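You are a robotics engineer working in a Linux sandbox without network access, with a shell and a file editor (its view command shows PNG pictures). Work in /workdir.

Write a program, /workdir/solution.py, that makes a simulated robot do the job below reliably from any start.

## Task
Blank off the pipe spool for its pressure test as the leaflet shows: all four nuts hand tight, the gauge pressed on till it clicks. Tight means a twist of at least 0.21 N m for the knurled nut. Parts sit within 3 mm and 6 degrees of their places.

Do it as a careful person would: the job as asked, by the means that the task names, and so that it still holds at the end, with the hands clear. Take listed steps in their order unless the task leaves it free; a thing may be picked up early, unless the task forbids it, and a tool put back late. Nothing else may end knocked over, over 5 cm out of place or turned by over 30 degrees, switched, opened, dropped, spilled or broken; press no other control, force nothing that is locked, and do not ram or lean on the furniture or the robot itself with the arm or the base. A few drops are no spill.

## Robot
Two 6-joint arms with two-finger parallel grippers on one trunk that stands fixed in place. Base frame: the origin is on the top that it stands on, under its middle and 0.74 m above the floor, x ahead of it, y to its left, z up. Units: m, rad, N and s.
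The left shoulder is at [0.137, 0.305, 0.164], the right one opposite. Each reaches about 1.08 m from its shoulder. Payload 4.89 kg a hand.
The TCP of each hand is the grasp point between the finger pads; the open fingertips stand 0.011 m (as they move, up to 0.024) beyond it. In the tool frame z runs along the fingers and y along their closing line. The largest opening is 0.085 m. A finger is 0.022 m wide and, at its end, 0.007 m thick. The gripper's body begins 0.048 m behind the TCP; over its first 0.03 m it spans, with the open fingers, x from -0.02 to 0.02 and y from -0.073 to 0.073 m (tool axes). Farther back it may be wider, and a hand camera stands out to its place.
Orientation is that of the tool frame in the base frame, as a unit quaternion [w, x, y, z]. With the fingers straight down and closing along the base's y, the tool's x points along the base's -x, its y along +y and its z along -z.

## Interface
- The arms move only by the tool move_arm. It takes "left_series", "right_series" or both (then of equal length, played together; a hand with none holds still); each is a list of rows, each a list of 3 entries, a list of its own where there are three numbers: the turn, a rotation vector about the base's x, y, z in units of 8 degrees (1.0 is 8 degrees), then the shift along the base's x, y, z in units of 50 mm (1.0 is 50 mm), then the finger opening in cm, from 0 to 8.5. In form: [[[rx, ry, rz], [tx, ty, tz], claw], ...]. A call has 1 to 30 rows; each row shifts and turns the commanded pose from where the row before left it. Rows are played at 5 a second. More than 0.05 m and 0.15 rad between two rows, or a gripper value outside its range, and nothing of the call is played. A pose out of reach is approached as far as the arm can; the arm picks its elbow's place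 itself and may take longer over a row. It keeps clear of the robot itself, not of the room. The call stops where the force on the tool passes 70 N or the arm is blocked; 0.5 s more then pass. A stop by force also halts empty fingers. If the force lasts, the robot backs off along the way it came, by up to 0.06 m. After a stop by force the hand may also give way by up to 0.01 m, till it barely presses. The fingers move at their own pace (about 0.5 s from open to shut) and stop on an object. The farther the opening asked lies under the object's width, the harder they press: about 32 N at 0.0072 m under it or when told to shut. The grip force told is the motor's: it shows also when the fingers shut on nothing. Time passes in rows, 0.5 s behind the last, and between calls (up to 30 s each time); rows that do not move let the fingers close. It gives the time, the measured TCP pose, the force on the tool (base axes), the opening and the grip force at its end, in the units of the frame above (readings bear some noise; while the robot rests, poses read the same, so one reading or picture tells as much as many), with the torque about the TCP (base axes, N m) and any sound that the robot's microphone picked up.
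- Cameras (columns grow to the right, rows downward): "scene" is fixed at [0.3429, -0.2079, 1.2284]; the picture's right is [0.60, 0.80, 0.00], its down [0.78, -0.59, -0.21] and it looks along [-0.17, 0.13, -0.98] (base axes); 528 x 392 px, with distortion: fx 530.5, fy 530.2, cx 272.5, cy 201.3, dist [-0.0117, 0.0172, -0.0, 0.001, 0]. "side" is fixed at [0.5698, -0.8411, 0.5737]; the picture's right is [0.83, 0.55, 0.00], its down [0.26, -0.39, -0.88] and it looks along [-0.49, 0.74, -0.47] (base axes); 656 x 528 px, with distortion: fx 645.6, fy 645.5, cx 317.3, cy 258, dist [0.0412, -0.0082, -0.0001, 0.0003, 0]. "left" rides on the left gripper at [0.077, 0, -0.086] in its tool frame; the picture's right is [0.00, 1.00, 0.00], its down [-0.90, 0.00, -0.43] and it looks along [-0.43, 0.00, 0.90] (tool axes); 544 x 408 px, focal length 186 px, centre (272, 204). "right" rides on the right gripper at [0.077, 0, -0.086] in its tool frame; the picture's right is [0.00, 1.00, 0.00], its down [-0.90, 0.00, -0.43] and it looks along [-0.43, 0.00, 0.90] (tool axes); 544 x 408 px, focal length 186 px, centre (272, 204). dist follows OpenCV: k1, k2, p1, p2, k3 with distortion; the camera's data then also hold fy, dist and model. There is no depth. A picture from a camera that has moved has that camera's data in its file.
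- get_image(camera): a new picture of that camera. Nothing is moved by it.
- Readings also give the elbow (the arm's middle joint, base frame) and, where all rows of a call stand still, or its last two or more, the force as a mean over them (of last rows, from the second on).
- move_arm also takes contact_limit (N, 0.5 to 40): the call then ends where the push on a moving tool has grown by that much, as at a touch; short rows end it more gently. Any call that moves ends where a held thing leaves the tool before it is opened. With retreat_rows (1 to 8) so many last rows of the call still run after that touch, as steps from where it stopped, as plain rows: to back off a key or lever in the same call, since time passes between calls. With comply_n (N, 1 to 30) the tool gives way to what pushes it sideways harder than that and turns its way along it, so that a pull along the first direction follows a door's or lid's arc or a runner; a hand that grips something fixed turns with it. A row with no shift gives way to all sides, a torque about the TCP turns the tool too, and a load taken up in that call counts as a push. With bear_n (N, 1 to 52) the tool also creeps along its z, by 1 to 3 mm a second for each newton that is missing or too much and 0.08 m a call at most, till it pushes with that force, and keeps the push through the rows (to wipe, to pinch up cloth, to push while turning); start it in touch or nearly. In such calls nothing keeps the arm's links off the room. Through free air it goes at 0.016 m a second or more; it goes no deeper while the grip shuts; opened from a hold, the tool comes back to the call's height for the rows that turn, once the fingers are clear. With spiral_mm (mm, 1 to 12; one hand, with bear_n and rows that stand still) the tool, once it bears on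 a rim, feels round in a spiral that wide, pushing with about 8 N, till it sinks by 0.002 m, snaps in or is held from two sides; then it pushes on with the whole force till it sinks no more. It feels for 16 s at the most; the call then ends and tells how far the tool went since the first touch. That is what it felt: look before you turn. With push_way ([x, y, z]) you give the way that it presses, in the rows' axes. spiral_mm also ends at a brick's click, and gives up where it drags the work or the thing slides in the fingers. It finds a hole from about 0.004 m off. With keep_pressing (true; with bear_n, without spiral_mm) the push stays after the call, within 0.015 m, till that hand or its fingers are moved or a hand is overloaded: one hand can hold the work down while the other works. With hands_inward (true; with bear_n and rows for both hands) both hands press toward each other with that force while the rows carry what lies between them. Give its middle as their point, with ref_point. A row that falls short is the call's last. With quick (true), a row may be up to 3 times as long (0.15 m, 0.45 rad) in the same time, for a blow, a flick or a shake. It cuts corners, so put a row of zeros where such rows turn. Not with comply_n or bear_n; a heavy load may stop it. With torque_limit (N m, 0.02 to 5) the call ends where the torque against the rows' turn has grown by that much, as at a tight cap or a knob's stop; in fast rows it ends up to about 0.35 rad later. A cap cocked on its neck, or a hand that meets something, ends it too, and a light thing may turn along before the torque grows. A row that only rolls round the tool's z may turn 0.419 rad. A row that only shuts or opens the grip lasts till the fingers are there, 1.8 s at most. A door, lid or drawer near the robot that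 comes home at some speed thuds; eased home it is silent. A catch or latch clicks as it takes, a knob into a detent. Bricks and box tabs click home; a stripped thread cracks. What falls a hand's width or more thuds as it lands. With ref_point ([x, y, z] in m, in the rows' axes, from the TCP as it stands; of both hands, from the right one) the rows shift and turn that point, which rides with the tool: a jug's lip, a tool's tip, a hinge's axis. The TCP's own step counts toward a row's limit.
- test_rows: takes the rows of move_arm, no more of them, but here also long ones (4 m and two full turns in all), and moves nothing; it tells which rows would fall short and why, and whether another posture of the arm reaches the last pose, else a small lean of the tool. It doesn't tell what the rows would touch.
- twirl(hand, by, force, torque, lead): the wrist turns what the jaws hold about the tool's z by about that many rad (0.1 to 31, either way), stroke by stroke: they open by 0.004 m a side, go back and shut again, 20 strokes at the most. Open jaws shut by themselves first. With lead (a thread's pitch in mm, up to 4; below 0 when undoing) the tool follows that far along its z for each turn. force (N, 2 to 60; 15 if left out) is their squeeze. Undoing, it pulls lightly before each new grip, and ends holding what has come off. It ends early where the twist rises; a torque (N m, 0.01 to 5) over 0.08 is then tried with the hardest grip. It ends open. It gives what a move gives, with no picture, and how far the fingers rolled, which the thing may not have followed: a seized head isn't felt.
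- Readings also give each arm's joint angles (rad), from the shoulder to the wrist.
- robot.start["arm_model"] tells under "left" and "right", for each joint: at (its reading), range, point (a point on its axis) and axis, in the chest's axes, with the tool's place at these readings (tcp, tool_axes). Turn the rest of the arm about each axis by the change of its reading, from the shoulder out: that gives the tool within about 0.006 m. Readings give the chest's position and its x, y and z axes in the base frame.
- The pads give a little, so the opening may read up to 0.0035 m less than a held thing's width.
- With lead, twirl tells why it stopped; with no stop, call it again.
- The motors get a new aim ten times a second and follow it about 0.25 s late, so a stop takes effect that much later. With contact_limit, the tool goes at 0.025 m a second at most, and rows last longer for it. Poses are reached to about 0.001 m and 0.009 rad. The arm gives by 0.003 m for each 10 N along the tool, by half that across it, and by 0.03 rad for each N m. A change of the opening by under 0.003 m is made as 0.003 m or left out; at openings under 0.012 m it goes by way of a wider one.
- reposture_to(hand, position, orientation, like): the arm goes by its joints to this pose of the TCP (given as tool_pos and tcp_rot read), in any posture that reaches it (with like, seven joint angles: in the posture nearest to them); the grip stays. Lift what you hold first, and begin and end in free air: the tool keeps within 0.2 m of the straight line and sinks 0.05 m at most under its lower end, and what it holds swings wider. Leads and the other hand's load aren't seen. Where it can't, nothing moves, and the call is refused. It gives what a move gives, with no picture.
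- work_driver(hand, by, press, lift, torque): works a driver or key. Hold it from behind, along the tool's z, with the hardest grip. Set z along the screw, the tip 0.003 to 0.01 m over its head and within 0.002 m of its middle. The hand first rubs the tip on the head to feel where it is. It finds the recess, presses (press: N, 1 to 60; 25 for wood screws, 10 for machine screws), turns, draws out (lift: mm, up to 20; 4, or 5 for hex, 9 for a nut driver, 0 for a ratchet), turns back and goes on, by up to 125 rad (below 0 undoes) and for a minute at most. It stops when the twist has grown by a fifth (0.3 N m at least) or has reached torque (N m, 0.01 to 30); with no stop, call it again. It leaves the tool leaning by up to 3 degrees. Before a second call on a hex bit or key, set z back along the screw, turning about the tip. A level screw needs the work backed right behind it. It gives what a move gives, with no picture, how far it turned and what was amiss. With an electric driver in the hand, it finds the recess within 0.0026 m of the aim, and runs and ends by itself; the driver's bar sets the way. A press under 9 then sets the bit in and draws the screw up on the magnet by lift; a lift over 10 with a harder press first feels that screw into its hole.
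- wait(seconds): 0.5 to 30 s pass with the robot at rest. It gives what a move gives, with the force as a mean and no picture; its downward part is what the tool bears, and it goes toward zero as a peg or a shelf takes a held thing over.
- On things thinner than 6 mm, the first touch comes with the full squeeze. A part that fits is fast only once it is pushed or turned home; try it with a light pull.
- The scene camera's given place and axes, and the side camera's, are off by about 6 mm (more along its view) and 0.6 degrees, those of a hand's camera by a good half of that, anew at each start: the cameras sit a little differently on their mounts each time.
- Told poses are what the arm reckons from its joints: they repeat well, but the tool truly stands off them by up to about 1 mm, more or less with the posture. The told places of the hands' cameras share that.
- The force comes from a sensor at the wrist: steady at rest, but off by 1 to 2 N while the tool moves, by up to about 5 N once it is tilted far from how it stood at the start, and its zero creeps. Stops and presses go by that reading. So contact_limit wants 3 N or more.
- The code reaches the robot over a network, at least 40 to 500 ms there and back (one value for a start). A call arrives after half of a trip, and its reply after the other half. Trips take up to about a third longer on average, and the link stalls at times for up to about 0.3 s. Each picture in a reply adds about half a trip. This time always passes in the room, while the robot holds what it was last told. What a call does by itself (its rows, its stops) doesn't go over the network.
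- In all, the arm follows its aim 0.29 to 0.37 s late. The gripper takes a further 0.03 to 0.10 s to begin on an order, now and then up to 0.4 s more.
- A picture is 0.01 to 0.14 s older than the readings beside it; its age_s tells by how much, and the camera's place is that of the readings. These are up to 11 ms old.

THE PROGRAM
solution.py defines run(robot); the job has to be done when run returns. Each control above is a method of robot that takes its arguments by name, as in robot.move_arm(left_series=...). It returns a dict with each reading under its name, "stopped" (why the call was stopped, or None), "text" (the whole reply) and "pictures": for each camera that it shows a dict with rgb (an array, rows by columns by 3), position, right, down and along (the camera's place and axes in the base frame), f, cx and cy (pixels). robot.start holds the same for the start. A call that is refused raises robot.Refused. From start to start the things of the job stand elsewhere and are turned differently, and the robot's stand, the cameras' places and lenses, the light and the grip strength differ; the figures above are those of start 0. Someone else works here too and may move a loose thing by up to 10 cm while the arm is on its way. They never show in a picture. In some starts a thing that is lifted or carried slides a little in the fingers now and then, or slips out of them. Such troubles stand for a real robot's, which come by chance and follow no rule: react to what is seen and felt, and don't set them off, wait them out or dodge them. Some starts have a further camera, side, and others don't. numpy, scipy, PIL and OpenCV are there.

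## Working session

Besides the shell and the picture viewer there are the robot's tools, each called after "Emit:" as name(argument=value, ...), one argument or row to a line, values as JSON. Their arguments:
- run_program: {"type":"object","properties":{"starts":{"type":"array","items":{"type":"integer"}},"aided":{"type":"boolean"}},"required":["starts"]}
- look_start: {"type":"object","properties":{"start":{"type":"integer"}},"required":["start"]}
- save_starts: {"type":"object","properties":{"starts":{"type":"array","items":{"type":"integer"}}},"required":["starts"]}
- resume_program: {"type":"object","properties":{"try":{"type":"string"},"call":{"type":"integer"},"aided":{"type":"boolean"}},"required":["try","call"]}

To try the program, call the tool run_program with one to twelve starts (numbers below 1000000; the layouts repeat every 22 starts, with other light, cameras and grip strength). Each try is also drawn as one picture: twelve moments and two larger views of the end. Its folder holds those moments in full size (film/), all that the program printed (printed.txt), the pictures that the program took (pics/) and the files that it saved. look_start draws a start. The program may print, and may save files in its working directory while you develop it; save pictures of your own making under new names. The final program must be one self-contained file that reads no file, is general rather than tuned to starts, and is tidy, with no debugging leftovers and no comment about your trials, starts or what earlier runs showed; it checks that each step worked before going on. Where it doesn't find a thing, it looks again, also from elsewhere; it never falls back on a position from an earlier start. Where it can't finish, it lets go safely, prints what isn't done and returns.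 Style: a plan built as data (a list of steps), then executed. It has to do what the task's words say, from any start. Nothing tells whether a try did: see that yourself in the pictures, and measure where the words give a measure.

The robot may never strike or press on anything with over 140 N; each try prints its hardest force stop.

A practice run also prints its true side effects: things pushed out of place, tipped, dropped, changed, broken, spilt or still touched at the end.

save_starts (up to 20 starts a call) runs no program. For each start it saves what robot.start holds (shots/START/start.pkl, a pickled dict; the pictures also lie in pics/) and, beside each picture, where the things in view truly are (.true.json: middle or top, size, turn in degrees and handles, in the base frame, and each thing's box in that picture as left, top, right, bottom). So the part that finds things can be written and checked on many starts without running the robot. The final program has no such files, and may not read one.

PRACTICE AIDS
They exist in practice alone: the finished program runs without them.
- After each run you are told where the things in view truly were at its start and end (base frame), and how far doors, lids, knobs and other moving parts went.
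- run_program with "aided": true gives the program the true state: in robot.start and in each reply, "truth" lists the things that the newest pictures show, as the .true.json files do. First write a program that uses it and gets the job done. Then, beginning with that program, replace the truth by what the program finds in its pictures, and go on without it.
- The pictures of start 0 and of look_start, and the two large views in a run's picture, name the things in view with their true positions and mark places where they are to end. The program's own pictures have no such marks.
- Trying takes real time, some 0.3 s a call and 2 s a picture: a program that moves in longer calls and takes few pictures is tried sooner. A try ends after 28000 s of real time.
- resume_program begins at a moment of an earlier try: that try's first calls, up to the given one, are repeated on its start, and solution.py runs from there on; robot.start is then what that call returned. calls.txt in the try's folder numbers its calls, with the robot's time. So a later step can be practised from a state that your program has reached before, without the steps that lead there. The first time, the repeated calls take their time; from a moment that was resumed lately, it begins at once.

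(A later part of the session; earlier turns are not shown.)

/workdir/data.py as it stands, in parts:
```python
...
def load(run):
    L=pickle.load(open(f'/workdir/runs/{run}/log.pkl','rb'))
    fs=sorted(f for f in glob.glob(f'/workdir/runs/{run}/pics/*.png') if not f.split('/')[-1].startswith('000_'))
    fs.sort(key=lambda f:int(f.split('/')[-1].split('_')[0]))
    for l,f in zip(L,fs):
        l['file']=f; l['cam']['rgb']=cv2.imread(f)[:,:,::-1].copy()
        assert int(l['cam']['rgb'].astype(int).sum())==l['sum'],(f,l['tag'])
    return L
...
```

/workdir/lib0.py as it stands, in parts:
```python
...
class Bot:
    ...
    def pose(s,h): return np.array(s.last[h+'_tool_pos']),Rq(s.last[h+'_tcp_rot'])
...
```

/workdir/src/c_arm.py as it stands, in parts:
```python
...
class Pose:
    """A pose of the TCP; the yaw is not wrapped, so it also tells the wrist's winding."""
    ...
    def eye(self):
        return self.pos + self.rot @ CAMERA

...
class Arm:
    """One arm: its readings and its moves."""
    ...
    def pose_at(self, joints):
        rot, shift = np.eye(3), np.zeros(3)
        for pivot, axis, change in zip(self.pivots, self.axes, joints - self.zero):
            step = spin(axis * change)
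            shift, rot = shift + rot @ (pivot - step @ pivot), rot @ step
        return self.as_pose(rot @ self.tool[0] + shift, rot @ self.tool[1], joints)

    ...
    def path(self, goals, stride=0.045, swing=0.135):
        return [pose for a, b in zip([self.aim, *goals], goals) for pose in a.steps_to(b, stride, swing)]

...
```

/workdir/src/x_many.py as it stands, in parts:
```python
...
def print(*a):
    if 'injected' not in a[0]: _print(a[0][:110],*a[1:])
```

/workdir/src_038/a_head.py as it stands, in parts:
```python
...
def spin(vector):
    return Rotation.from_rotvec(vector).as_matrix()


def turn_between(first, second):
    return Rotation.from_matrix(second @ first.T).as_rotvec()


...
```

```bash
cd /workdir && sed -n 150,205p runs/046_start14/say.txt | cut -c1-330; echo ------; sed -n 195,230p runs/046_start12/say.txt | cut -c1-300
```

```text
2079/2140 !! Trouble('the washer is not where it was') @ ['put_on', 'fetch', 'pick', 'pick', 'close_up'] [ 0.2602 -0.0185  0.1303] y1.45 l0
2079/2140 get clear
2082/2142   grip 0.068 0.068
2083/2143 put washer 4 on
2092/2151   shows #142 False washer(0.1846 -0.1135 0.0994 t0 y-0 s0.01) err [70.6 -0.5  0. ] true tilt 180 yaw -68.0
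2137/2202   scan #144 15.8s gauge(0.1004 0.1491 0.0785 t0 y0 s0.31) nut(0.1464 0.1004 0.0250 t0 y0 s0.36) nut(0.1689 0.2145 0.0250 t0 y0 s0.35) nut(0.1793 0.1646 0.0250 t0 y0 s0.35) nut(0.1163 0.2548 0.0250 t0 y0 s0.33) peg(0.2271 0.0863 0.0160 t0 y0 s0.42) peg(0.2266 0.2726 0.0160 t0 y0 s0.30) peg(0.2265 0.1487 0.0160 t0 y0 s0.
2163/2222   scan #146 1.2s
2210/2272   scan #148 13.2s
2268/2324   scan #150 15.6s gauge(0.1006 0.1493 0.0785 t0 y0 s0.31) nut(0.1796 0.1643 0.0249 t0 y0 s0.41) nut(0.1159 0.2547 0.0250 t0 y0 s0.39) nut(0.1471 0.1009 0.0250 t0 y0 s0.36) nut(0.1686 0.2144 0.0250 t0 y0 s0.34) peg(0.2273 0.0863 0.0160 t0 y0 s0.41) peg(0.2266 0.2732 0.0160 t0 y0 s0.37) peg(0.2267 0.1482 0.0160 t0 y0 s0.
2295/2340   scan #152 1.1s
2341/2392   scan #154 14.0s
2376/2413   scan #157 1.7s
2376/2413 !! Trouble('the washer is not where it was') @ ['put_on', 'fetch', 'pick', 'pick', 'close_up'] [0.1402 0.0248 0.0835] y-0.78 l0
2376/2413 get clear
2380/2415   grip 0.068 0.068
2381/2415 put washer 4 on
2390/2422   shows #159 False washer(0.1855 -0.1180 0.0985 t0 y-0 s0.03) err [70.6 -0.5  0. ] true tilt 180 yaw -68.0
2435/2460   scan #161 14.6s gauge(0.1005 0.1489 0.0785 t0 y0 s0.29) nut(0.1465 0.1003 0.0250 t0 y0 s0.36) nut(0.1689 0.2146 0.0250 t0 y0 s0.36) nut(0.1791 0.1645 0.0250 t0 y-0 s0.36) nut(0.1158 0.2545 0.0250 t0 y0 s0.36) peg(0.2270 0.0862 0.0160 t0 y0 s0.44) peg(0.2265 0.2724 0.0160 t0 y0 s0.33) peg(0.2266 0.1486 0.0160 t0 y0 s0
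2460/2478   scan #163 1.3s
2507/2519   scan #165 12.4s
2564/2566   scan #167 11.8s gauge(0.1006 0.1492 0.0785 t0 y0 s0.31) nut(0.1794 0.1648 0.0250 t0 y0 s0.44) nut(0.1159 0.2547 0.0250 t0 y0 s0.39) nut(0.1688 0.2141 0.0250 t0 y0 s0.33) nut(0.1460 0.0980 0.0205 t9 y-0 s0.32) peg(0.2274 0.0862 0.0160 t0 y0 s0.43) peg(0.2269 0.2730 0.0160 t0 y0 s0.37) peg(0.2268 0.1483 0.0160 t0 y0 s0
2587/2581   scan #169 1.1s
2633/2619   scan #171 12.0s
2633/2629 !! Trouble('there is no room for the hand') @ ['put_on', 'fetch', 'pick', 'pick', 'close_up', 'look_from', 'choose'] [ 0.17   -0.15    0.2191] y-3.14 l0
2633/2629 get clear
2650/2630   grip 0.085 0.0853
2651/2631 put washer 4 on
2660/2637   shows #173 False washer(0.1851 -0.1141 0.0987 t0 y-0 s0.02) err [70.6 -0.5  0. ] true tilt 180 yaw -68.0
2704/2677   scan #175 14.7s gauge(0.1006 0.1489 0.0785 t0 y0 s0.30) nut(0.1685 0.2145 0.0250 t0 y0 s0.38) nut(0.1157 0.2546 0.0250 t0 y0 s0.38) nut(0.1465 0.1002 0.0250 t0 y0 s0.37) nut(0.1792 0.1644 0.0250 t0 y0 s0.37) peg(0.2271 0.0862 0.0160 t0 y0 s0.43) peg(0.2265 0.2724 0.0160 t0 y0 s0.36) peg(0.2268 0.1487 0.0160 t0 y0 s0.
2730/2692   scan #177 1.3s
2777/2729   scan #179 13.1s
2834/2771   scan #181 14.6s gauge(0.1005 0.1494 0.0785 t0 y-0 s0.30) nut(0.1159 0.2548 0.0250 t0 y0 s0.42) nut(0.1796 0.1645 0.0249 t0 y0 s0.38) nut(0.1471 0.1008 0.0250 t0 y0 s0.35) nut(0.1688 0.2143 0.0250 t0 y0 s0.31) peg(0.2273 0.0862 0.0160 t0 y0 s0.41) peg(0.2267 0.2731 0.0160 t0 y0 s0.34) peg(0.2269 0.1484 0.0160 t0 y0 s0
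2860/2785   scan #183 1.2s
2906/2824   scan #185 12.9s
2941/2844   scan #188 1.4s
2941/2844 !! Trouble('the washer is not where it was') @ ['put_on', 'fetch', 'pick', 'pick', 'close_up'] [-0.0395  0.0809  0.1762] y0.68 l-0
2941/2844 get clear
2944/2845   grip 0.068 0.068
2946/2846 put nut 1 on
2952/2851 !! Trouble('the left arm was held up: stopped in row 10 (left hand): the arm was blocked (upper arm on something outside); the commanded pose is now the measured one') @ ['put_on', 'fetch', 'pick', 'pick', 'find', 'take_up', 'leave', 'swing'] [0.0544 0.2136 0.3106] y0.83 l0
2952/2851 get clear
2953/2851   grip 0.076 0.076
2954/2852 !! Trouble('the left arm was held up: it fell short') @ ['recover', 'let_go', 'move'] [0.0492 0.2002 0.3609] y0.81 l0
2954/2852 put nut 1 on
2964/2859   shows #190 False nut(0.1902 -0.0424 0.1288 t0 y-0 s0.00) err [  38.9 -145.8  103.6] true tilt 0 yaw 96.0
3018/2896   scan #193 3.2s nut(0.1795 0.1646 0.0249 t0 y-0 s0.35)
3018/2896   close nut(0.1795 0.1646 0.0249 t0 y-0 s0.35) err [-0.5 -0.4 -0.1] true tilt 0 yaw 94.0
3027/2902   feel 0.0399 False [0.1793 0.1646 0.0391] y-0.78 l0 [-0.4  1.9  0.7]
3029/2903   grip 0.022 0.0291
3034/2907   grip 0.022 0.0224
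3034/2907   INJECTED DROP at [0.1793 0.1652 0.0772] y-0.79 l0
3034/2907 !! Trouble('injected drop') @ ['put_on', 'fetch', 'pick', 'pick', 'lift', 'fall'] [0.1793 0.1652 0.0772] y-0.79 l0
3034/2907 get clear
3036/2908   grip 0.041 0.0416
3037/2909 put nut 1 on
3047/2916   shows #195 False nut(0.1834 -0.0428 0.1291 t0 y0 s0.00) err [  38.3 -146.   103.6] true tilt 0 yaw 96.0
------
1357/1577   feel 0.04 False [ 0.1915 -0.2553  0.0393] y-2.47 l-0 [-0.4 -0.3  1.7]
1359/1578   grip 0.022 0.0301
1364/1584   grip 0.022 0.0221
1364/1584   INJECTED DROP at [ 0.1918 -0.2558  0.1014] y-2.47 l0
1364/1584 !! Trouble('injected drop') @ ['put_on', 'fetch', 'pick', 'pick', 'lift', 'fall'] [ 0.1918 -0.2558  0.1014] y-2.47 l0
1364/1584 get clear
1366/1584   grip 0.041 0.0413
1367/1585 put nut 2 on
1379/1595   shows #126 False nut(0.1130 0.0437 0.1286 t0 y-0 s0.00) err [-70.1 -69.4   0.6] true tilt 0 yaw -30.0
1392/1668   scan #128 39.5s gauge(0.1994 -0.1492 0.0785 t0 y1 s0.21) nut(0.1248 -0.1440 0.0226 t7 y-0 s0.29) nut(0.1394 -0.0219 0.0150 t64 y-90 s0.12) peg(0.0735 -0.0860 0.0160 t0 y0 s0.41) peg(0.0730 -0.2105 0.0160 t0 y0 s0.38) peg(0.0736 -0.1479 0.0160 t0 y0 s0.34) peg(0.0730 -0.2719 0.0160 t0 y0 
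1433/1697   scan #130 3.2s
1482/1781   scan #132 35.7s
1527/1809   scan #135 3.2s nut(0.1374 -0.0251 0.0170 t65 y-90 s0.30)
1527/1809   close nut(0.1374 -0.0251 0.0170 t65 y-90 s0.30) err [-0.6  0.4  0.8] true tilt 64 yaw -133.0
1540/1818   feel 0.0315 False [ 0.1376 -0.0285  0.032 ] y1.58 l-15 [0.8 0.5 1. ]
1542/1819   grip 0.022 0.0296
1552/1830   feel 0.0086 True [0.2214 0.212  0.0266] y1.50 l49 [-2.6  0.9  0.6]
1553/1830   grip 0.041 0.0408
1556/1832 !! Trouble('the right arm was held up: it fell short') @ ['put_on', 'fetch', 'pick', 'pick', 'find', 'survey', 'survey', 'take_up', 'leave', 'move'] [0.2213 0.2116 0.2451] y1.50 l49
1556/1832 get clear
1558/1833   grip 0.0488 0.0488
1559/1834 !! Trouble('the right arm was held up: it fell short') @ ['recover', 'let_go', 'move'] [0.221  0.2081 0.2527] y1.50 l49
1559/1834 put nut 2 on
1569/1841   shows #137 False nut(0.1107 0.0430 0.1284 t0 y-0 s-0.00) err [-71.1 -70.6   0.6] true tilt 0 yaw -30.0
1614/1927   scan #139 38.4s gauge(0.1994 -0.1491 0.0785 t0 y1 s0.22) nut(0.1249 -0.1439 0.0224 t8 y0 s0.30) peg(0.0733 -0.0858 0.0160 t0 y0 s0.38) peg(0.0732 -0.2104 0.0160 t0 y0 s0.36) peg(0.0732 -0.1483 0.0160 t0 y0 s0.31) peg(0.0732 -0.2722 0.0160 t0 y0 s0.28)
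1655/1954   scan #141 0.2s
1701/2034   scan #143 36.0s nut(0.2198 0.1987 0.0170 t0 y0 s0.38)
1754/2070   scan #146 3.8s nut(0.2202 0.1990 0.0170 t0 y0 s0.39)
1754/2070   close nut(0.2202 0.1990 0.0170 t0 y0 s0.39) err [-0.8  0.  -0. ] true tilt 0 yaw -115.0
1764/2078   feel 0.032 False [0.2201 0.1993 0.0315] y1.95 l-0 [0.6 0.6 0.3]
1766/2080   grip 0.022 0.0291
1772/2091   held #147 [ 0.7  0.2 14.8] tw 0 s0.21 err [-0.1  0.3 -0.2] true tilt 0 yaw -175.0
1779/2099   feel 0.1314 True [0.1148 0.045  0.1432] y0.91 l0 [0.8 0.6 0.6]
1780/2100   feel 0.1472 True [0.1149 0.045  0.1432] y0.91 l0 [ 0.6  0.7 -0.8]
1781/2101   grip 0.041 0.0416
1786/2106   shows #148 True nut(0.1143 0.0451 0.1269 t0 y-0 s0.38) err [-1.1 -0.6  0.6] true tilt 0 yaw -174.0
```

View /workdir/start0/pics/000_side.png

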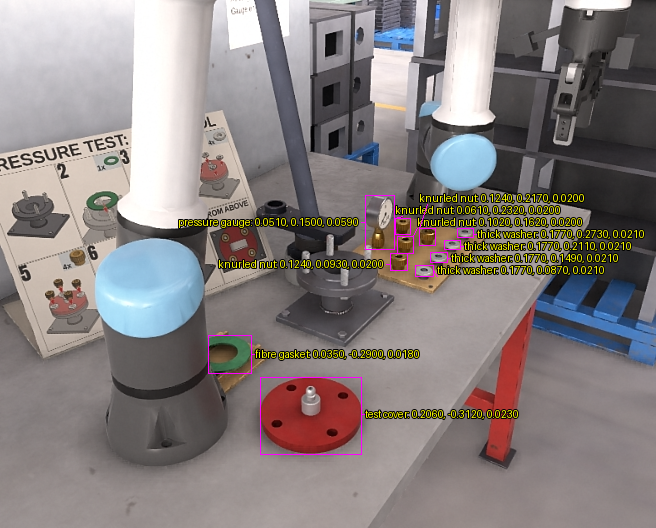

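```bash
cd /workdir && ls runs/046_start14 | head; ls runs/046_start14/film | head -20; grep -n "" runs/046_start14/calls.txt | awk -F'[ :]+' '1' | sed -n 1,5p | cut -c1-250; cat lab.py | head -40
```

```text
calls.txt
film
film.png
log.pkl
pics
printed.txt
say.txt
solution.py
00_0s.png
01_92s.png
02_199s.png
03_435s.png
04_896s.png
05_1240s.png
06_1735s.png
07_2390s.png
08_3270s.png
09_3823s.png
10_4491s.png
11_4988s.png
1:1 1.4 s move_arm
2:2 2.8 s move_arm
3:3 3.9 s move_arm
4:4 10.8 s move_arm
5:5 17.8 s move_arm
import sys; sys.path.insert(0,'/workdir')
exec(''.join(open('/workdir/src/'+f).read() for f in ('a_head.py','b_shapes.py','b_vision.py','c_arm.py','d_job.py')))
from data import *
from montage import montage
import pickle, time
DROPS=['018_start%d'%s for s in (22,23,24,25,27,29,31,33,35,36,40,42)]
def mkview(l,lens=np.zeros(6)):
    b=hand_balls(l['gap']); b[:,:3]=l['pos']+b[:,:3]@l['rot'].T
    v=View(l['cam'],lens,b); v.l=l; return v
def spool_of(run):
    s=int(run.split('start')[1])%22
    return np.array((.1,-.08,0) if s in (0,7,16,19) else (.15,-.08,0) if s in (2,3,4,6,14) else (.15,.08,0))
def draw(v,things,z=4,half=None,others=(),col=(0,255,0)):
    im=cv2.resize(v.l['cam']['rgb'][:,:,::-1],None,fx=z,fy=z,interpolation=cv2.INTER_CUBIC)
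    for t in things:
        p,n=v.outline(t); (px,),(ok,)=v.locate(t.world(p))
        for u,o in zip(px,ok): cv2.circle(im,tuple(int(round(((a+.5)*z-.5)*4)) for a in u),4,col if o else (255,0,0),-1,cv2.LINE_AA,2)
    if half:
        c=v.project(things[0].middle); im=cv2.getRectSubPix(im,(2*half*z,2*half*z),tuple(float(round((a+.5)*z)) +.5 for a in c))
    return im
def save(ims,cols,labels=None,out='v/a.png'): cv2.imwrite('/workdir/'+out,montage(ims,cols,labels))
def free(*s): return np.diag(s)[np.array(s)>0]
np.set_printoptions(precision=2,suppress=True,linewidth=200)
import os
LENS=pickle.load(open('/workdir/lens.pkl','rb')) if os.path.exists('/workdir/lens.pkl') else {}
def cview(l): return mkview(l,LENS[l['run'],l['side']])
CEN={'gasket':.0015,'cover':.023,'washer':.0025,'nut':.012,'gauge':.051}
SH={'gasket':GASKET,'cover':COVER,'washer':WASHER,'nut':NUT,'gauge':GAUGE}
def true_things(l,name):
    return [t for t in l['truth'] if name in t['name']]
def from_truth(t,name):
    y=np.radians(t['yaw'])-(np.pi/2 if name=='gauge' else 0)
    return Thing(SH[name],np.array(t['centre'])-UP*CEN[name],spin(UP*y))
def rimstats(samples):
    from collections import defaultdict
    D=defaultdict(list)
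    for v,t in samples:
        m=v.match(t,2.0); P,PX,N,W=m; r=((PX-v.project(t.world(P)))*N).sum(1)
        px=v.project(t.world(P))
        for i,tb in enumerate(t.shape.tubes):
```

```bash
cd /workdir && ls shots | head -50 | tr '\n' ' '; cat > t_ik.py <<'E'
from lab import *
from scipy.optimize import least_squares
st=pickle.load(open('shots/0/start.pkl','rb'))
class R: start=st
a=Arm(R,'left')
print(a.pivots,a.axes,a.zero,sep='\n'); print(st['arm_model']['left']['range'])
def chain(a,j):
    rot,shift=np.eye(3),np.zeros(3); out=[]
    for p,ax,c in zip(a.pivots,a.axes,j-a.zero):
        out.append(shift+rot@p)
        s=spin(ax*c); shift,rot=shift+rot@(p-s@p),rot@s
    return np.array(out)
def ik(a,pose,j0):
    def f(j):
        q=a.pose_at(j); return np.r_[q.pos-pose.pos,0.2*turn_between(q.rot,pose.rot)]
    return least_squares(f,j0).x
j=np.array([0.8,0,1.2,1.2,1.57,0.8])
for p in ([0.17,0,0.3],[0.05,0.05,0.3],[-0.0395,0.0809,0.176],[-0.0395,0.0809,0.3],[0.0544,0.2136,0.3106]):
    j=ik(a,Pose(np.array(p),0.68),j); print(p,j,chain(a,j)[1:4].ravel())
E
python t_ik.py
```

```text
0 1 10 100 105 11 12 13 14 15 16 17 18 19 2 20 21 3 4 5 6 7 8 9 [[0.06 0.42 0.16]
 [0.14 0.31 0.16]
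 [0.06 0.41 0.59]
 [0.39 0.63 0.63]
 [0.46 0.53 0.63]
 [0.54 0.58 0.53]]
[[ 0.    0.   -1.  ]
 [-0.56  0.83  0.  ]
 [-0.56  0.83  0.  ]
 [ 0.56 -0.83  0.  ]
 [ 0.83  0.56  0.  ]
 [-0.   -0.    1.  ]]
[-0.59  0.    1.47  1.48  1.57 -0.59]
[[-2.96706, 2.96706], [-1.65806, 1.95477], [0.0, 0.0], [0.03491, 2.86234], [-1.15192, 4.76475], [-2.96706, 2.96706], [-3.05433, 3.05433]]
[0.17, 0, 0.3] [ 1.   -0.18  1.85  1.67  1.57  1.68] [-0.06  0.35  0.16  0.01  0.48  0.58  0.22  0.15  0.54]
[0.05, 0.05, 0.3] [ 1.23 -0.35  1.98  1.62  1.57  1.91] [-0.07  0.37  0.16  0.    0.56  0.56  0.14  0.19  0.54]
[-0.0395, 0.0809, 0.176] [ 1.47 -0.33  2.28  1.96  1.57  2.15] [-0.08  0.41  0.16  0.04  0.55  0.57  0.08  0.19  0.42]
[-0.0395, 0.0809, 0.3] [ 1.47 -0.4   2.    1.61  1.57  2.15] [-0.08  0.41  0.16  0.04  0.58  0.56  0.08  0.19  0.54]
[0.0544, 0.2136, 0.3106] [ 0.89 -0.85  2.14  1.29  1.57  1.57] [-0.05  0.33  0.16 -0.15  0.66  0.44  0.09  0.37  0.55]
```

View /workdir/start0/pics/000_scene.png

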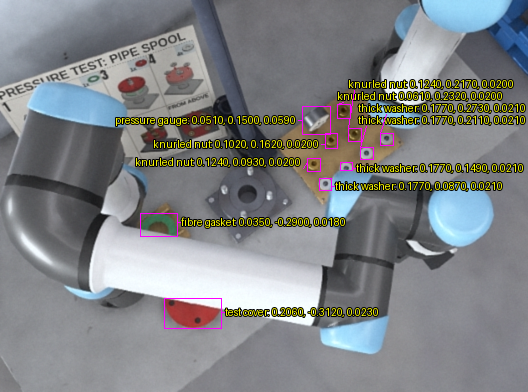

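```bash
cd /workdir && for s in 0 1 2 5 7 8 12; do echo "== $s"; grep -B4 "did not get\|not upright\|did not come down\|met something" runs/046_start$s/say.txt | grep -v "scan #" | cut -c1-190 | head -40; done
```

```text
== 0
 579/ 623   close washer(0.1045 0.0485 0.0081 t22 y-88 s0.51) err [0.5 0.5 0.1] true tilt 158 yaw -75.0
 587/ 628   feel 0.0359 False [0.1048 0.0518 0.0353] y1.61 l10 [-0.3  0.   0.2]
 588/ 629   grip 0.022 0.0219
 588/ 629 !! Trouble('the fingers did not get the washer') @ ['put_on', 'fetch', 'pick', 'pick'] [0.1052 0.0516 0.0369] y1.61 l10
--
 715/ 796   close washer(0.1050 0.0474 0.0080 t22 y-88 s0.53) err [0.  0.4 0. ] true tilt 159 yaw -75.0
 723/ 803   feel 0.0358 False [0.1048 0.057  0.0361] y1.60 l30 [-1.8  0.4 -0.3]
 724/ 804   grip 0.022 0.0219
 724/ 804 !! Trouble('the fingers did not get the washer') @ ['put_on', 'fetch', 'pick', 'pick'] [0.1048 0.057  0.0361] y1.60 l30
--
 901/1023   close washer(0.1599 0.0429 0.0068 t17 y-1 s0.56) err [-0.1  0.9 -0.2] true tilt 163 yaw -75.0
 910/1030   feel 0.0361 False [0.1604 0.037  0.0364] y-1.49 l17 [ 2.  -0.7  0.3]
 911/1031   grip 0.022 0.0224
 911/1031 !! Trouble('the fingers did not get the washer') @ ['put_on', 'fetch', 'pick', 'pick'] [0.1604 0.037  0.0364] y-1.49 l17
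--
 952/1092   close washer(0.1597 0.0430 0.0070 t18 y-88 s0.54) err [-0.3  1.  -0. ] true tilt 163 yaw -75.0
 959/1098   feel 0.0355 False [0.1596 0.0447 0.0356] y1.63 l5 [ 1.1 -0.3  0.2]
 960/1099   grip 0.022 0.0224
 960/1099 !! Trouble('the fingers did not get the washer') @ ['put_on', 'fetch', 'pick', 'pick'] [0.1596 0.0447 0.0356] y1.63 l5
--
1011/1168   close washer(0.1597 0.0429 0.0070 t18 y-90 s0.54) err [-0.3  0.9  0. ] true tilt 163 yaw -75.0
1018/1173   feel 0.0361 False [0.1589 0.0509 0.0351] y1.63 l25 [-1.1  0.1  0. ]
1020/1175   grip 0.022 0.0227
1020/1175 !! Trouble('the fingers did not get the washer') @ ['put_on', 'fetch', 'pick', 'pick'] [0.159  0.0511 0.0355] y1.63 l25
== 1
== 2
 564/ 539   close washer(0.2732 0.1898 0.0070 t18 y-4 s0.51) err [ 0.2  0.8 -0. ] true tilt 17 yaw 173.0
 575/ 545   feel 0.0361 False [0.2681 0.1901 0.0361] y3.08 l15 [-0.3  0.7  1.7]
 576/ 546   grip 0.022 0.0224
 576/ 546 !! Trouble('the fingers did not get the washer') @ ['put_on', 'fetch', 'pick', 'pick'] [0.2679 0.1899 0.0367] y3.08 l15
--
4972/4724   feel 0.0279 False [ 0.2342 -0.2565  0.028 ] y-0.52 l-30 [1.8 0.9 0.4]
4974/4726   grip 0.022 0.0288
4985/4737   feel 0.0066 True [ 0.0912 -0.206   0.0241] y-0.50 l60 [-2.7 -0.7 -0.8]
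4986/4738   grip 0.041 0.0416
4988/4738 !! Trouble('the nut is not upright') @ ['put_on', 'fetch'] [ 0.0911 -0.2065  0.1702] y-0.50 l60
--
5520/5214   close nut(0.1399 0.2725 0.0230 t64 y-151 s0.09) err [-0.1 -1.4 -2.2] true tilt 90 yaw 43.0
5530/5219   feel 0.0378 False [0.1381 0.2712 0.0381] y0.50 l-10 [2.3 0.2 0.5]
5531/5220   grip 0.022 0.024
5531/5220 !! Trouble('the fingers did not get the nut') @ ['put_on', 'fetch', 'pick', 'pick'] [0.1381 0.2712 0.0381] y0.50 l-10
== 5
== 7
== 8
 319/ 319   close washer(0.1045 -0.0277 0.0027 t0 y-0 s0.74) err [-0.5  0.3 -0.3] true tilt 0 yaw -85.0
 329/ 326   feel 0.026 False [ 0.1075 -0.0312  0.0258] y-0.91 l12 [-0.4  0.1  0. ]
 330/ 328   grip 0.022 0.023
 330/ 328 !! Trouble('the fingers did not get the washer') @ ['put_on', 'fetch', 'pick', 'pick'] [ 0.1084 -0.0317  0.03  ] y-0.91 l12
== 12
 603/ 602   close washer(0.1034 -0.0468 0.0080 t22 y90 s0.54) err [0.4 0.2 0. ] true tilt 159 yaw -71.0
 613/ 608   feel 0.0361 False [ 0.1036 -0.0517  0.0356] y-1.57 l15 [ 0.2 -0.4  1.4]
 615/ 610   grip 0.022 0.0224
 615/ 610 !! Trouble('the fingers did not get the washer') @ ['put_on', 'fetch', 'pick', 'pick'] [ 0.1032 -0.0515  0.036 ] y-1.58 l15
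--
 816/ 854   close washer(0.1036 -0.0401 0.0067 t12 y0 s0.53) err [-0.4 -0.1  0.7] true tilt 164 yaw -52.0
 825/ 860   feel 0.0354 False [ 0.1049 -0.0515  0.0355] y-1.49 l35 [0.1 0.3 1.5]
 827/ 861   grip 0.022 0.0216
 827/ 861 !! Trouble('the fingers did not get the washer') @ ['put_on', 'fetch', 'pick', 'pick'] [ 0.1049 -0.0515  0.0355] y-1.49 l35
```

```bash
cd /workdir && cat > t_near.py <<'E'
from lab import *
import glob
for run in sorted(glob.glob('runs/046_*')+glob.glob('runs/03[5-8]_*')):
    if not os.path.exists(run+'/log.pkl'): continue
    L=pickle.load(open(run+'/log.pkl','rb'))
    d=[np.hypot(*((l['pos']-0.242*l['rot'][:,2])[:2]-(0.06,0.42*(1 if l['side']=='left' else -1)))) for l in L]
    i=np.argsort(d)[:3]; print(run,[(round(d[k],3),L[k]['tag'][:12],np.round(L[k]['pos'],2).tolist()) for k in i])
E
python t_near.py | cut -c1-220
```

```text
runs/035_start13 [(np.float64(0.309), 'put washer 3', [0.11, 0.12, 0.15]), (np.float64(0.31), 'put nut 3 on', [0.11, 0.12, 0.16]), (np.float64(0.31), 'put nut 3 on', [0.11, 0.12, 0.2])]
runs/035_start3 [(np.float64(0.31), 'put nut 2 on', [0.12, -0.12, 0.2]), (np.float64(0.31), 'put washer 2', [0.12, -0.12, 0.17]), (np.float64(0.31), 'put washer 2', [0.12, -0.11, 0.15])]
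runs/035_start51 [(np.float64(0.304), 'put washer 2', [0.06, -0.12, 0.15]), (np.float64(0.306), 'put nut 2 on', [0.06, -0.11, 0.16]), (np.float64(0.306), 'put washer 2', [0.06, -0.11, 0.17])]
runs/036_start56 [(np.float64(0.309), 'put washer 3', [0.11, 0.12, 0.15]), (np.float64(0.31), 'put washer 3', [0.12, 0.12, 0.17]), (np.float64(0.31), 'put nut 3 on', [0.12, 0.12, 0.2])]
runs/036_start57 [(np.float64(0.309), 'put nut 3 on', [0.11, 0.12, 0.16]), (np.float64(0.31), 'put nut 3 on', [0.11, 0.11, 0.2]), (np.float64(0.31), 'put washer 3', [0.11, 0.11, 0.15])]
runs/036_start58 [(np.float64(0.309), 'put nut 2 on', [0.11, -0.12, 0.16]), (np.float64(0.31), 'put nut 2 on', [0.11, -0.12, 0.16]), (np.float64(0.31), 'put washer 2', [0.12, -0.12, 0.15])]
runs/036_start59 [(np.float64(0.283), 'put nut 4 on', [0.15, 0.15, 0.22]), (np.float64(0.284), 'put nut 4 on', [0.15, 0.15, 0.22]), (np.float64(0.284), 'put nut 4 on', [0.15, 0.15, 0.22])]
runs/036_start60 [(np.float64(0.27), 'put washer 2', [0.06, -0.12, 0.15]), (np.float64(0.304), 'put nut 2 on', [0.06, -0.12, 0.2]), (np.float64(0.304), 'put washer 2', [0.06, -0.12, 0.17])]
runs/036_start61 [(np.float64(0.308), 'put nut 3 on', [0.11, 0.12, 0.16]), (np.float64(0.308), 'put washer 3', [0.11, 0.12, 0.17]), (np.float64(0.309), 'put nut 3 on', [0.12, 0.12, 0.2])]
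runs/036_start62 [(np.float64(0.308), 'put nut 3 on', [0.11, 0.12, 0.16]), (np.float64(0.309), 'put washer 3', [0.11, 0.12, 0.17]), (np.float64(0.309), 'put nut 3 on', [0.12, 0.12, 0.2])]
runs/036_start63 [(np.float64(0.306), 'put washer 2', [0.07, -0.11, 0.15]), (np.float64(0.306), 'put nut 2 on', [0.06, -0.11, 0.16]), (np.float64(0.307), 'put washer 2', [0.07, -0.11, 0.17])]
runs/036_start64 [(np.float64(0.308), 'put nut 3 on', [0.11, 0.12, 0.16]), (np.float64(0.309), 'put nut 3 on', [0.11, 0.12, 0.2]), (np.float64(0.31), 'put washer 3', [0.11, 0.12, 0.17])]
runs/036_start65 [(np.float64(0.309), 'put washer 3', [0.11, 0.11, 0.17]), (np.float64(0.311), 'put washer 3', [0.12, 0.11, 0.15]), (np.float64(0.311), 'put nut 3 on', [0.11, 0.11, 0.16])]
runs/036_start66 [(np.float64(0.303), 'put nut 2 on', [0.06, -0.12, 0.16]), (np.float64(0.303), 'put nut 2 on', [0.06, -0.12, 0.2]), (np.float64(0.305), 'put washer 2', [0.06, -0.12, 0.17])]
runs/036_start73 [(np.float64(0.303), 'put nut 2 on', [0.06, -0.12, 0.2]), (np.float64(0.305), 'put washer 2', [0.07, -0.12, 0.17]), (np.float64(0.305), 'put washer 2', [0.07, -0.12, 0.15])]
runs/037_start58 [(np.float64(0.308), 'put nut 2 on', [0.11, -0.12, 0.16]), (np.float64(0.31), 'put nut 2 on', [0.12, -0.11, 0.2]), (np.float64(0.31), 'put washer 2', [0.12, -0.12, 0.17])]
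runs/037_start59 [(np.float64(0.308), 'put washer 3', [0.11, 0.12, 0.17]), (np.float64(0.308), 'put washer 3', [0.11, 0.12, 0.15]), (np.float64(0.309), 'put nut 3 on', [0.11, 0.12, 0.2])]
runs/038_start59 [(np.float64(0.285), 'put nut 1 on', [0.15, 0.15, 0.22]), (np.float64(0.328), 'put nut 1 on', [0.18, 0.12, 0.2]), (np.float64(0.328), 'put nut 1 on', [0.18, 0.12, 0.16])]
runs/046_start0 [(np.float64(0.303), 'put nut 2 on', [0.06, -0.12, 0.2]), (np.float64(0.304), 'put washer 2', [0.06, -0.12, 0.17]), (np.float64(0.304), 'put washer 2', [0.06, -0.12, 0.17])]
runs/046_start1 [(np.float64(0.308), 'put nut 3 on', [0.11, 0.12, 0.2]), (np.float64(0.309), 'put nut 3 on', [0.11, 0.12, 0.2]), (np.float64(0.309), 'put washer 3', [0.11, 0.12, 0.17])]
runs/046_start12 [(np.float64(0.285), 'put nut 4 on', [0.15, 0.15, 0.22]), (np.float64(0.308), 'put washer 3', [0.11, 0.12, 0.17]), (np.float64(0.308), 'put washer 3', [0.12, 0.12, 0.17])]
runs/046_start14 [(np.float64(0.283), 'put washer 4', [0.15, -0.15, 0.22]), (np.float64(0.284), 'put nut 4 on', [0.15, -0.15, 0.22]), (np.float64(0.284), 'put washer 4', [0.15, -0.15, 0.22])]
runs/046_start2 [(np.float64(0.282), 'put washer 4', [0.15, -0.15, 0.22]), (np.float64(0.283), 'put washer 4', [0.15, -0.15, 0.22]), (np.float64(0.284), 'put washer 4', [0.15, -0.15, 0.22])]
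runs/046_start5 [(np.float64(0.308), 'put nut 3 on', [0.11, 0.12, 0.2]), (np.float64(0.308), 'put nut 3 on', [0.11, 0.12, 0.16]), (np.float64(0.308), 'put washer 3', [0.11, 0.12, 0.15])]
runs/046_start7 [(np.float64(0.273), 'put washer 4', [0.1, -0.15, 0.22]), (np.float64(0.303), 'put washer 2', [0.07, -0.12, 0.17]), (np.float64(0.303), 'put nut 2 on', [0.07, -0.12, 0.2])]
runs/046_start8 [(np.float64(0.285), 'put nut 4 on', [0.15, 0.15, 0.22]), (np.float64(0.308), 'put nut 3 on', [0.11, 0.12, 0.2]), (np.float64(0.308), 'put nut 3 on', [0.11, 0.12, 0.16])]
```

```bash
cd /workdir && cat src/b_shapes.py
```

```text
# ---------------------------------------------------------------- the parts

GREY, BRASS, RED, GREEN, BLACK = range(5)
BOLT_CIRCLE = [0.05 * heading(angle) for angle in np.radians([45, 225, 135, 315])]


@dataclass
class Tube:
    """A ring or a rod from low to high along its axis; with inner == outer, a hole."""
    low: float
    high: float
    outer: float
    inner: float = 0.0
    tint: int = GREY
    foot: tuple = (0.0, 0.0, 0.0)
    level: bool = False             # its axis is the part's x, not its z
    thin: bool = False              # its flank shows only from well to the side

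    @property
    def axes(self):
        return np.eye(3)[[1, 2, 0]] if self.level else np.eye(3)

    def ring(self, radius, along, spacing):
        """Points round the axis, and their tangents."""
        count = int(np.clip(TAU * radius / spacing, 12, 48))
        turn = np.arange(count)[:, None] * TAU / count
        first, second, axis = self.axes
        return (self.foot + along * axis + radius * (np.cos(turn) * first + np.sin(turn) * second),
                np.cos(turn) * second - np.sin(turn) * first)

    def hull(self, margin=0.0):
        return np.concatenate([self.ring(self.outer + margin, along, 0.01)[0] for along in (self.low, self.high)])


class Shape:
    """A part as a set of tubes; its origin is the middle of its foot, its axis z."""

    def __init__(self, name, middle, tubes, spacing=0.003):
        self.name, self.middle, self.tubes, self.spacing = name, middle, tubes, spacing
        self.rims = [{along: [tube.ring(radius, along, spacing) for radius in {tube.outer, tube.inner} if radius]
                      for along in (tube.low, tube.high)} for tube in tubes]
        solid = [tube for tube in tubes if tube.inner < tube.outer]
        skins = [(tube.ring(radius, along, 2 * spacing)[0], tube.tint) for tube in solid
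                 for radius, along in {((tube.outer + tube.inner) / 2, tube.low),
                                       ((tube.outer + tube.inner) / 2, tube.high),
                                       (tube.outer, (tube.low + tube.high) / 2)}]
        self.skin = np.concatenate([points for points, _ in skins])
        self.tints = np.concatenate([np.full(len(points), tint) for points, tint in skins])
        self.radius = max(tube.outer for tube in tubes)
        self.axes = np.array([tube.axes for tube in solid])
        self.feet = np.array([tube.foot for tube in solid])
        self.sizes = np.array([(t.low, t.high, t.outer, t.inner) for t in solid]) + [2e-4, -2e-4, -2e-4, 2e-4]

    def outline(self, eye):
        """Points and tangents of the rims and flanks that are seen from this place."""
        lines = []
        for tube, rims in zip(self.tubes, self.rims):
            first, second, axis = tube.axes
            a, b, c = tube.axes @ (eye - tube.foot)
            aside = np.hypot(a, b)
            if tube.thin and (tube.high - tube.low) * aside < 0.017 * (aside ** 2 + c ** 2):
                lines += rims[tube.high if c > 0 else tube.low]
                continue
            lines += sum(rims.values(), [])
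            along = np.arange(tube.low + self.spacing / 2, tube.high - 0.001, self.spacing)[:, None]
            for side in (-1, 1) if aside > tube.outer > tube.inner else ():
                turn = np.arctan2(b, a) + side * np.arccos(tube.outer / aside)
                lines.append((tube.foot + along * axis + tube.outer * (np.cos(turn) * first + np.sin(turn) * second),
                              np.tile(axis, (len(along), 1))))
        points, tangents = (np.concatenate(column) for column in zip(*lines))
        seen = ~self.hides(points, eye)
        return points[seen], tangents[seen]

    def facing(self, eye):
        """Points of the surface that are seen from this place, and their tints."""
        seen = ~self.hides(self.skin, eye)
        return self.skin[seen], self.tints[seen]

    def hides(self, points, eye):
        """Which of the points lie behind a tube."""
        start = np.einsum("tij,ptj->ipt", self.axes, points[:, None] - self.feet)
        way = np.einsum("tij,tj->it", self.axes, eye - self.feet)[:, None] - start + 1e-9
        low, high, outer, inner = self.sizes.T
        a, b, c = (way[:2] ** 2).sum(0), (way[:2] * start[:2]).sum(0), (start[:2] ** 2).sum(0)
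        root = np.sqrt(np.maximum(b * b - a * (c - outer ** 2), 0))
        ends = (low - start[2]) / way[2], (high - start[2]) / way[2]
        enter = np.maximum(np.maximum(np.minimum(*ends), (-b - root) / a), 0)
        leave = np.minimum(np.minimum(np.maximum(*ends), (-b + root) / a), 1)
        widest = np.maximum(*(a * t * t + 2 * b * t + c for t in (enter, leave)))
        return ((enter < leave) & (low < high) & ((widest > inner ** 2) | (inner < 0.001))).any(axis=1)


SPOOL = Shape("spool", 0.081, [
    Tube(0.0813, 0.0813, 0.0211, tint=BLACK), Tube(0.079, 0.081, 0.040, thin=True), Tube(0.067, 0.079, 0.065),
    *(Tube(0.080, 0.114, 0.0058, foot=stud) for stud in BOLT_CIRCLE)])
COVERED_SPOOL = Shape("spool", 0.096, [
    Tube(0.084, 0.096, 0.065, tint=RED), Tube(0.096, 0.1135, 0.012), Tube(0.1135, 0.130, 0.0057),
    Tube(0.130, 0.130, 0.0024), *(Tube(0.096, 0.114, 0.0058, foot=stud) for stud in BOLT_CIRCLE)])
GASKET = Shape("gasket", 0.0015, [Tube(0.0, 0.0025, 0.043, 0.0245, GREEN, thin=True)])
COVER = Shape("cover", 0.021, [
    Tube(0.0, 0.012, 0.065, tint=RED), Tube(0.012, 0.0295, 0.012), Tube(0.0295, 0.046, 0.0057),
    Tube(0.046, 0.046, 0.0024, 0.0024),
    *(Tube(0.012, 0.012, 0.0064, 0.0064, foot=hole) for hole in BOLT_CIRCLE)])
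WASHER = Shape("washer", 0.0025, [Tube(0.0, 0.005, 0.015, 0.0061, thin=True)])
NUT = Shape("nut", 0.017, [
    Tube(0.0, 0.011, 0.010, tint=BRASS), Tube(0.011, 0.0235, 0.0148, tint=BRASS),
    Tube(0.0, 0.0, 0.006, tint=BLACK), Tube(0.024, 0.024, 0.006, tint=BLACK)])
GAUGE = Shape("gauge", 0.0705, [
    Tube(-0.014, 0.014, 0.0303, foot=(0, 0, 0.0705), level=True),
    Tube(0.0025, 0.0235, 0.0112, tint=BRASS), Tube(0.0305, 0.0415, 0.007, tint=BRASS)])
PEG = Shape("peg", 0.008, [Tube(0.001, 0.010, 0.0094), Tube(0.016, 0.016, 0.0036)])


@dataclass(eq=False)
class Thing:
    """A part at a pose, and how well the pictures bear that out."""
    shape: Shape
    pos: np.ndarray
    rot: np.ndarray = field(default_factory=lambda: np.eye(3))
    score: float = 0.0

    @property
    def axis(self):
        return self.rot[:, 2]

    @property
    def middle(self):
        return self.pos + self.shape.middle * self.axis

    @property
    def foot(self):
        """The height of its lowest point."""
        return float(self.hull()[:, 2].min())

    @property
    def tilt(self):
        return float(np.arccos(np.clip(self.axis[2], -1, 1)))

    @property
    def yaw(self):
        return float(np.arctan2(self.rot[1, 0], self.rot[0, 0]))

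    def world(self, points):
        return self.pos + points @ self.rot.T

    def local(self, points):
        return (points - self.pos) @ self.rot

    def moved(self, shift, turn=(0.0, 0.0, 0.0)):
        """Shifted, and turned about its middle."""
        rot = spin(turn) @ self.rot
        return replace(self, pos=self.middle + shift - self.shape.middle * rot[:, 2], rot=rot)

    def carried(self, pos, rot):
        """The same thing, were its frame of reference put at this pose."""
        return replace(self, pos=pos + rot @ self.pos, rot=rot @ self.rot)

    def within(self, other):
        """Whether its middle lies in the other thing."""
        return np.linalg.norm(self.middle - np.linspace(other.pos, other.middle, 9), axis=1).min() < 0.012

    def hull(self):
        return self.world(np.concatenate([tube.hull() for tube in self.shape.tubes]))

    def posts(self):
        """The thing as upright obstacles: x, y, radius, top, lean."""
        posts = []
        for tube in self.shape.tubes:
            low, high = np.split(self.world(tube.hull()), 2)
            if abs(self.rot[2] @ tube.axes[2]) > 0.97:
                posts.append((*(low + high).mean(0)[:2] / 2, tube.outer, max(*low[:, 2], *high[:, 2]), 0.0))
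            else:
                posts += [(x, y, 0.002, z, 0.0) for x, y, z in np.concatenate([low, (low + high) / 2, high])]
        return posts
```

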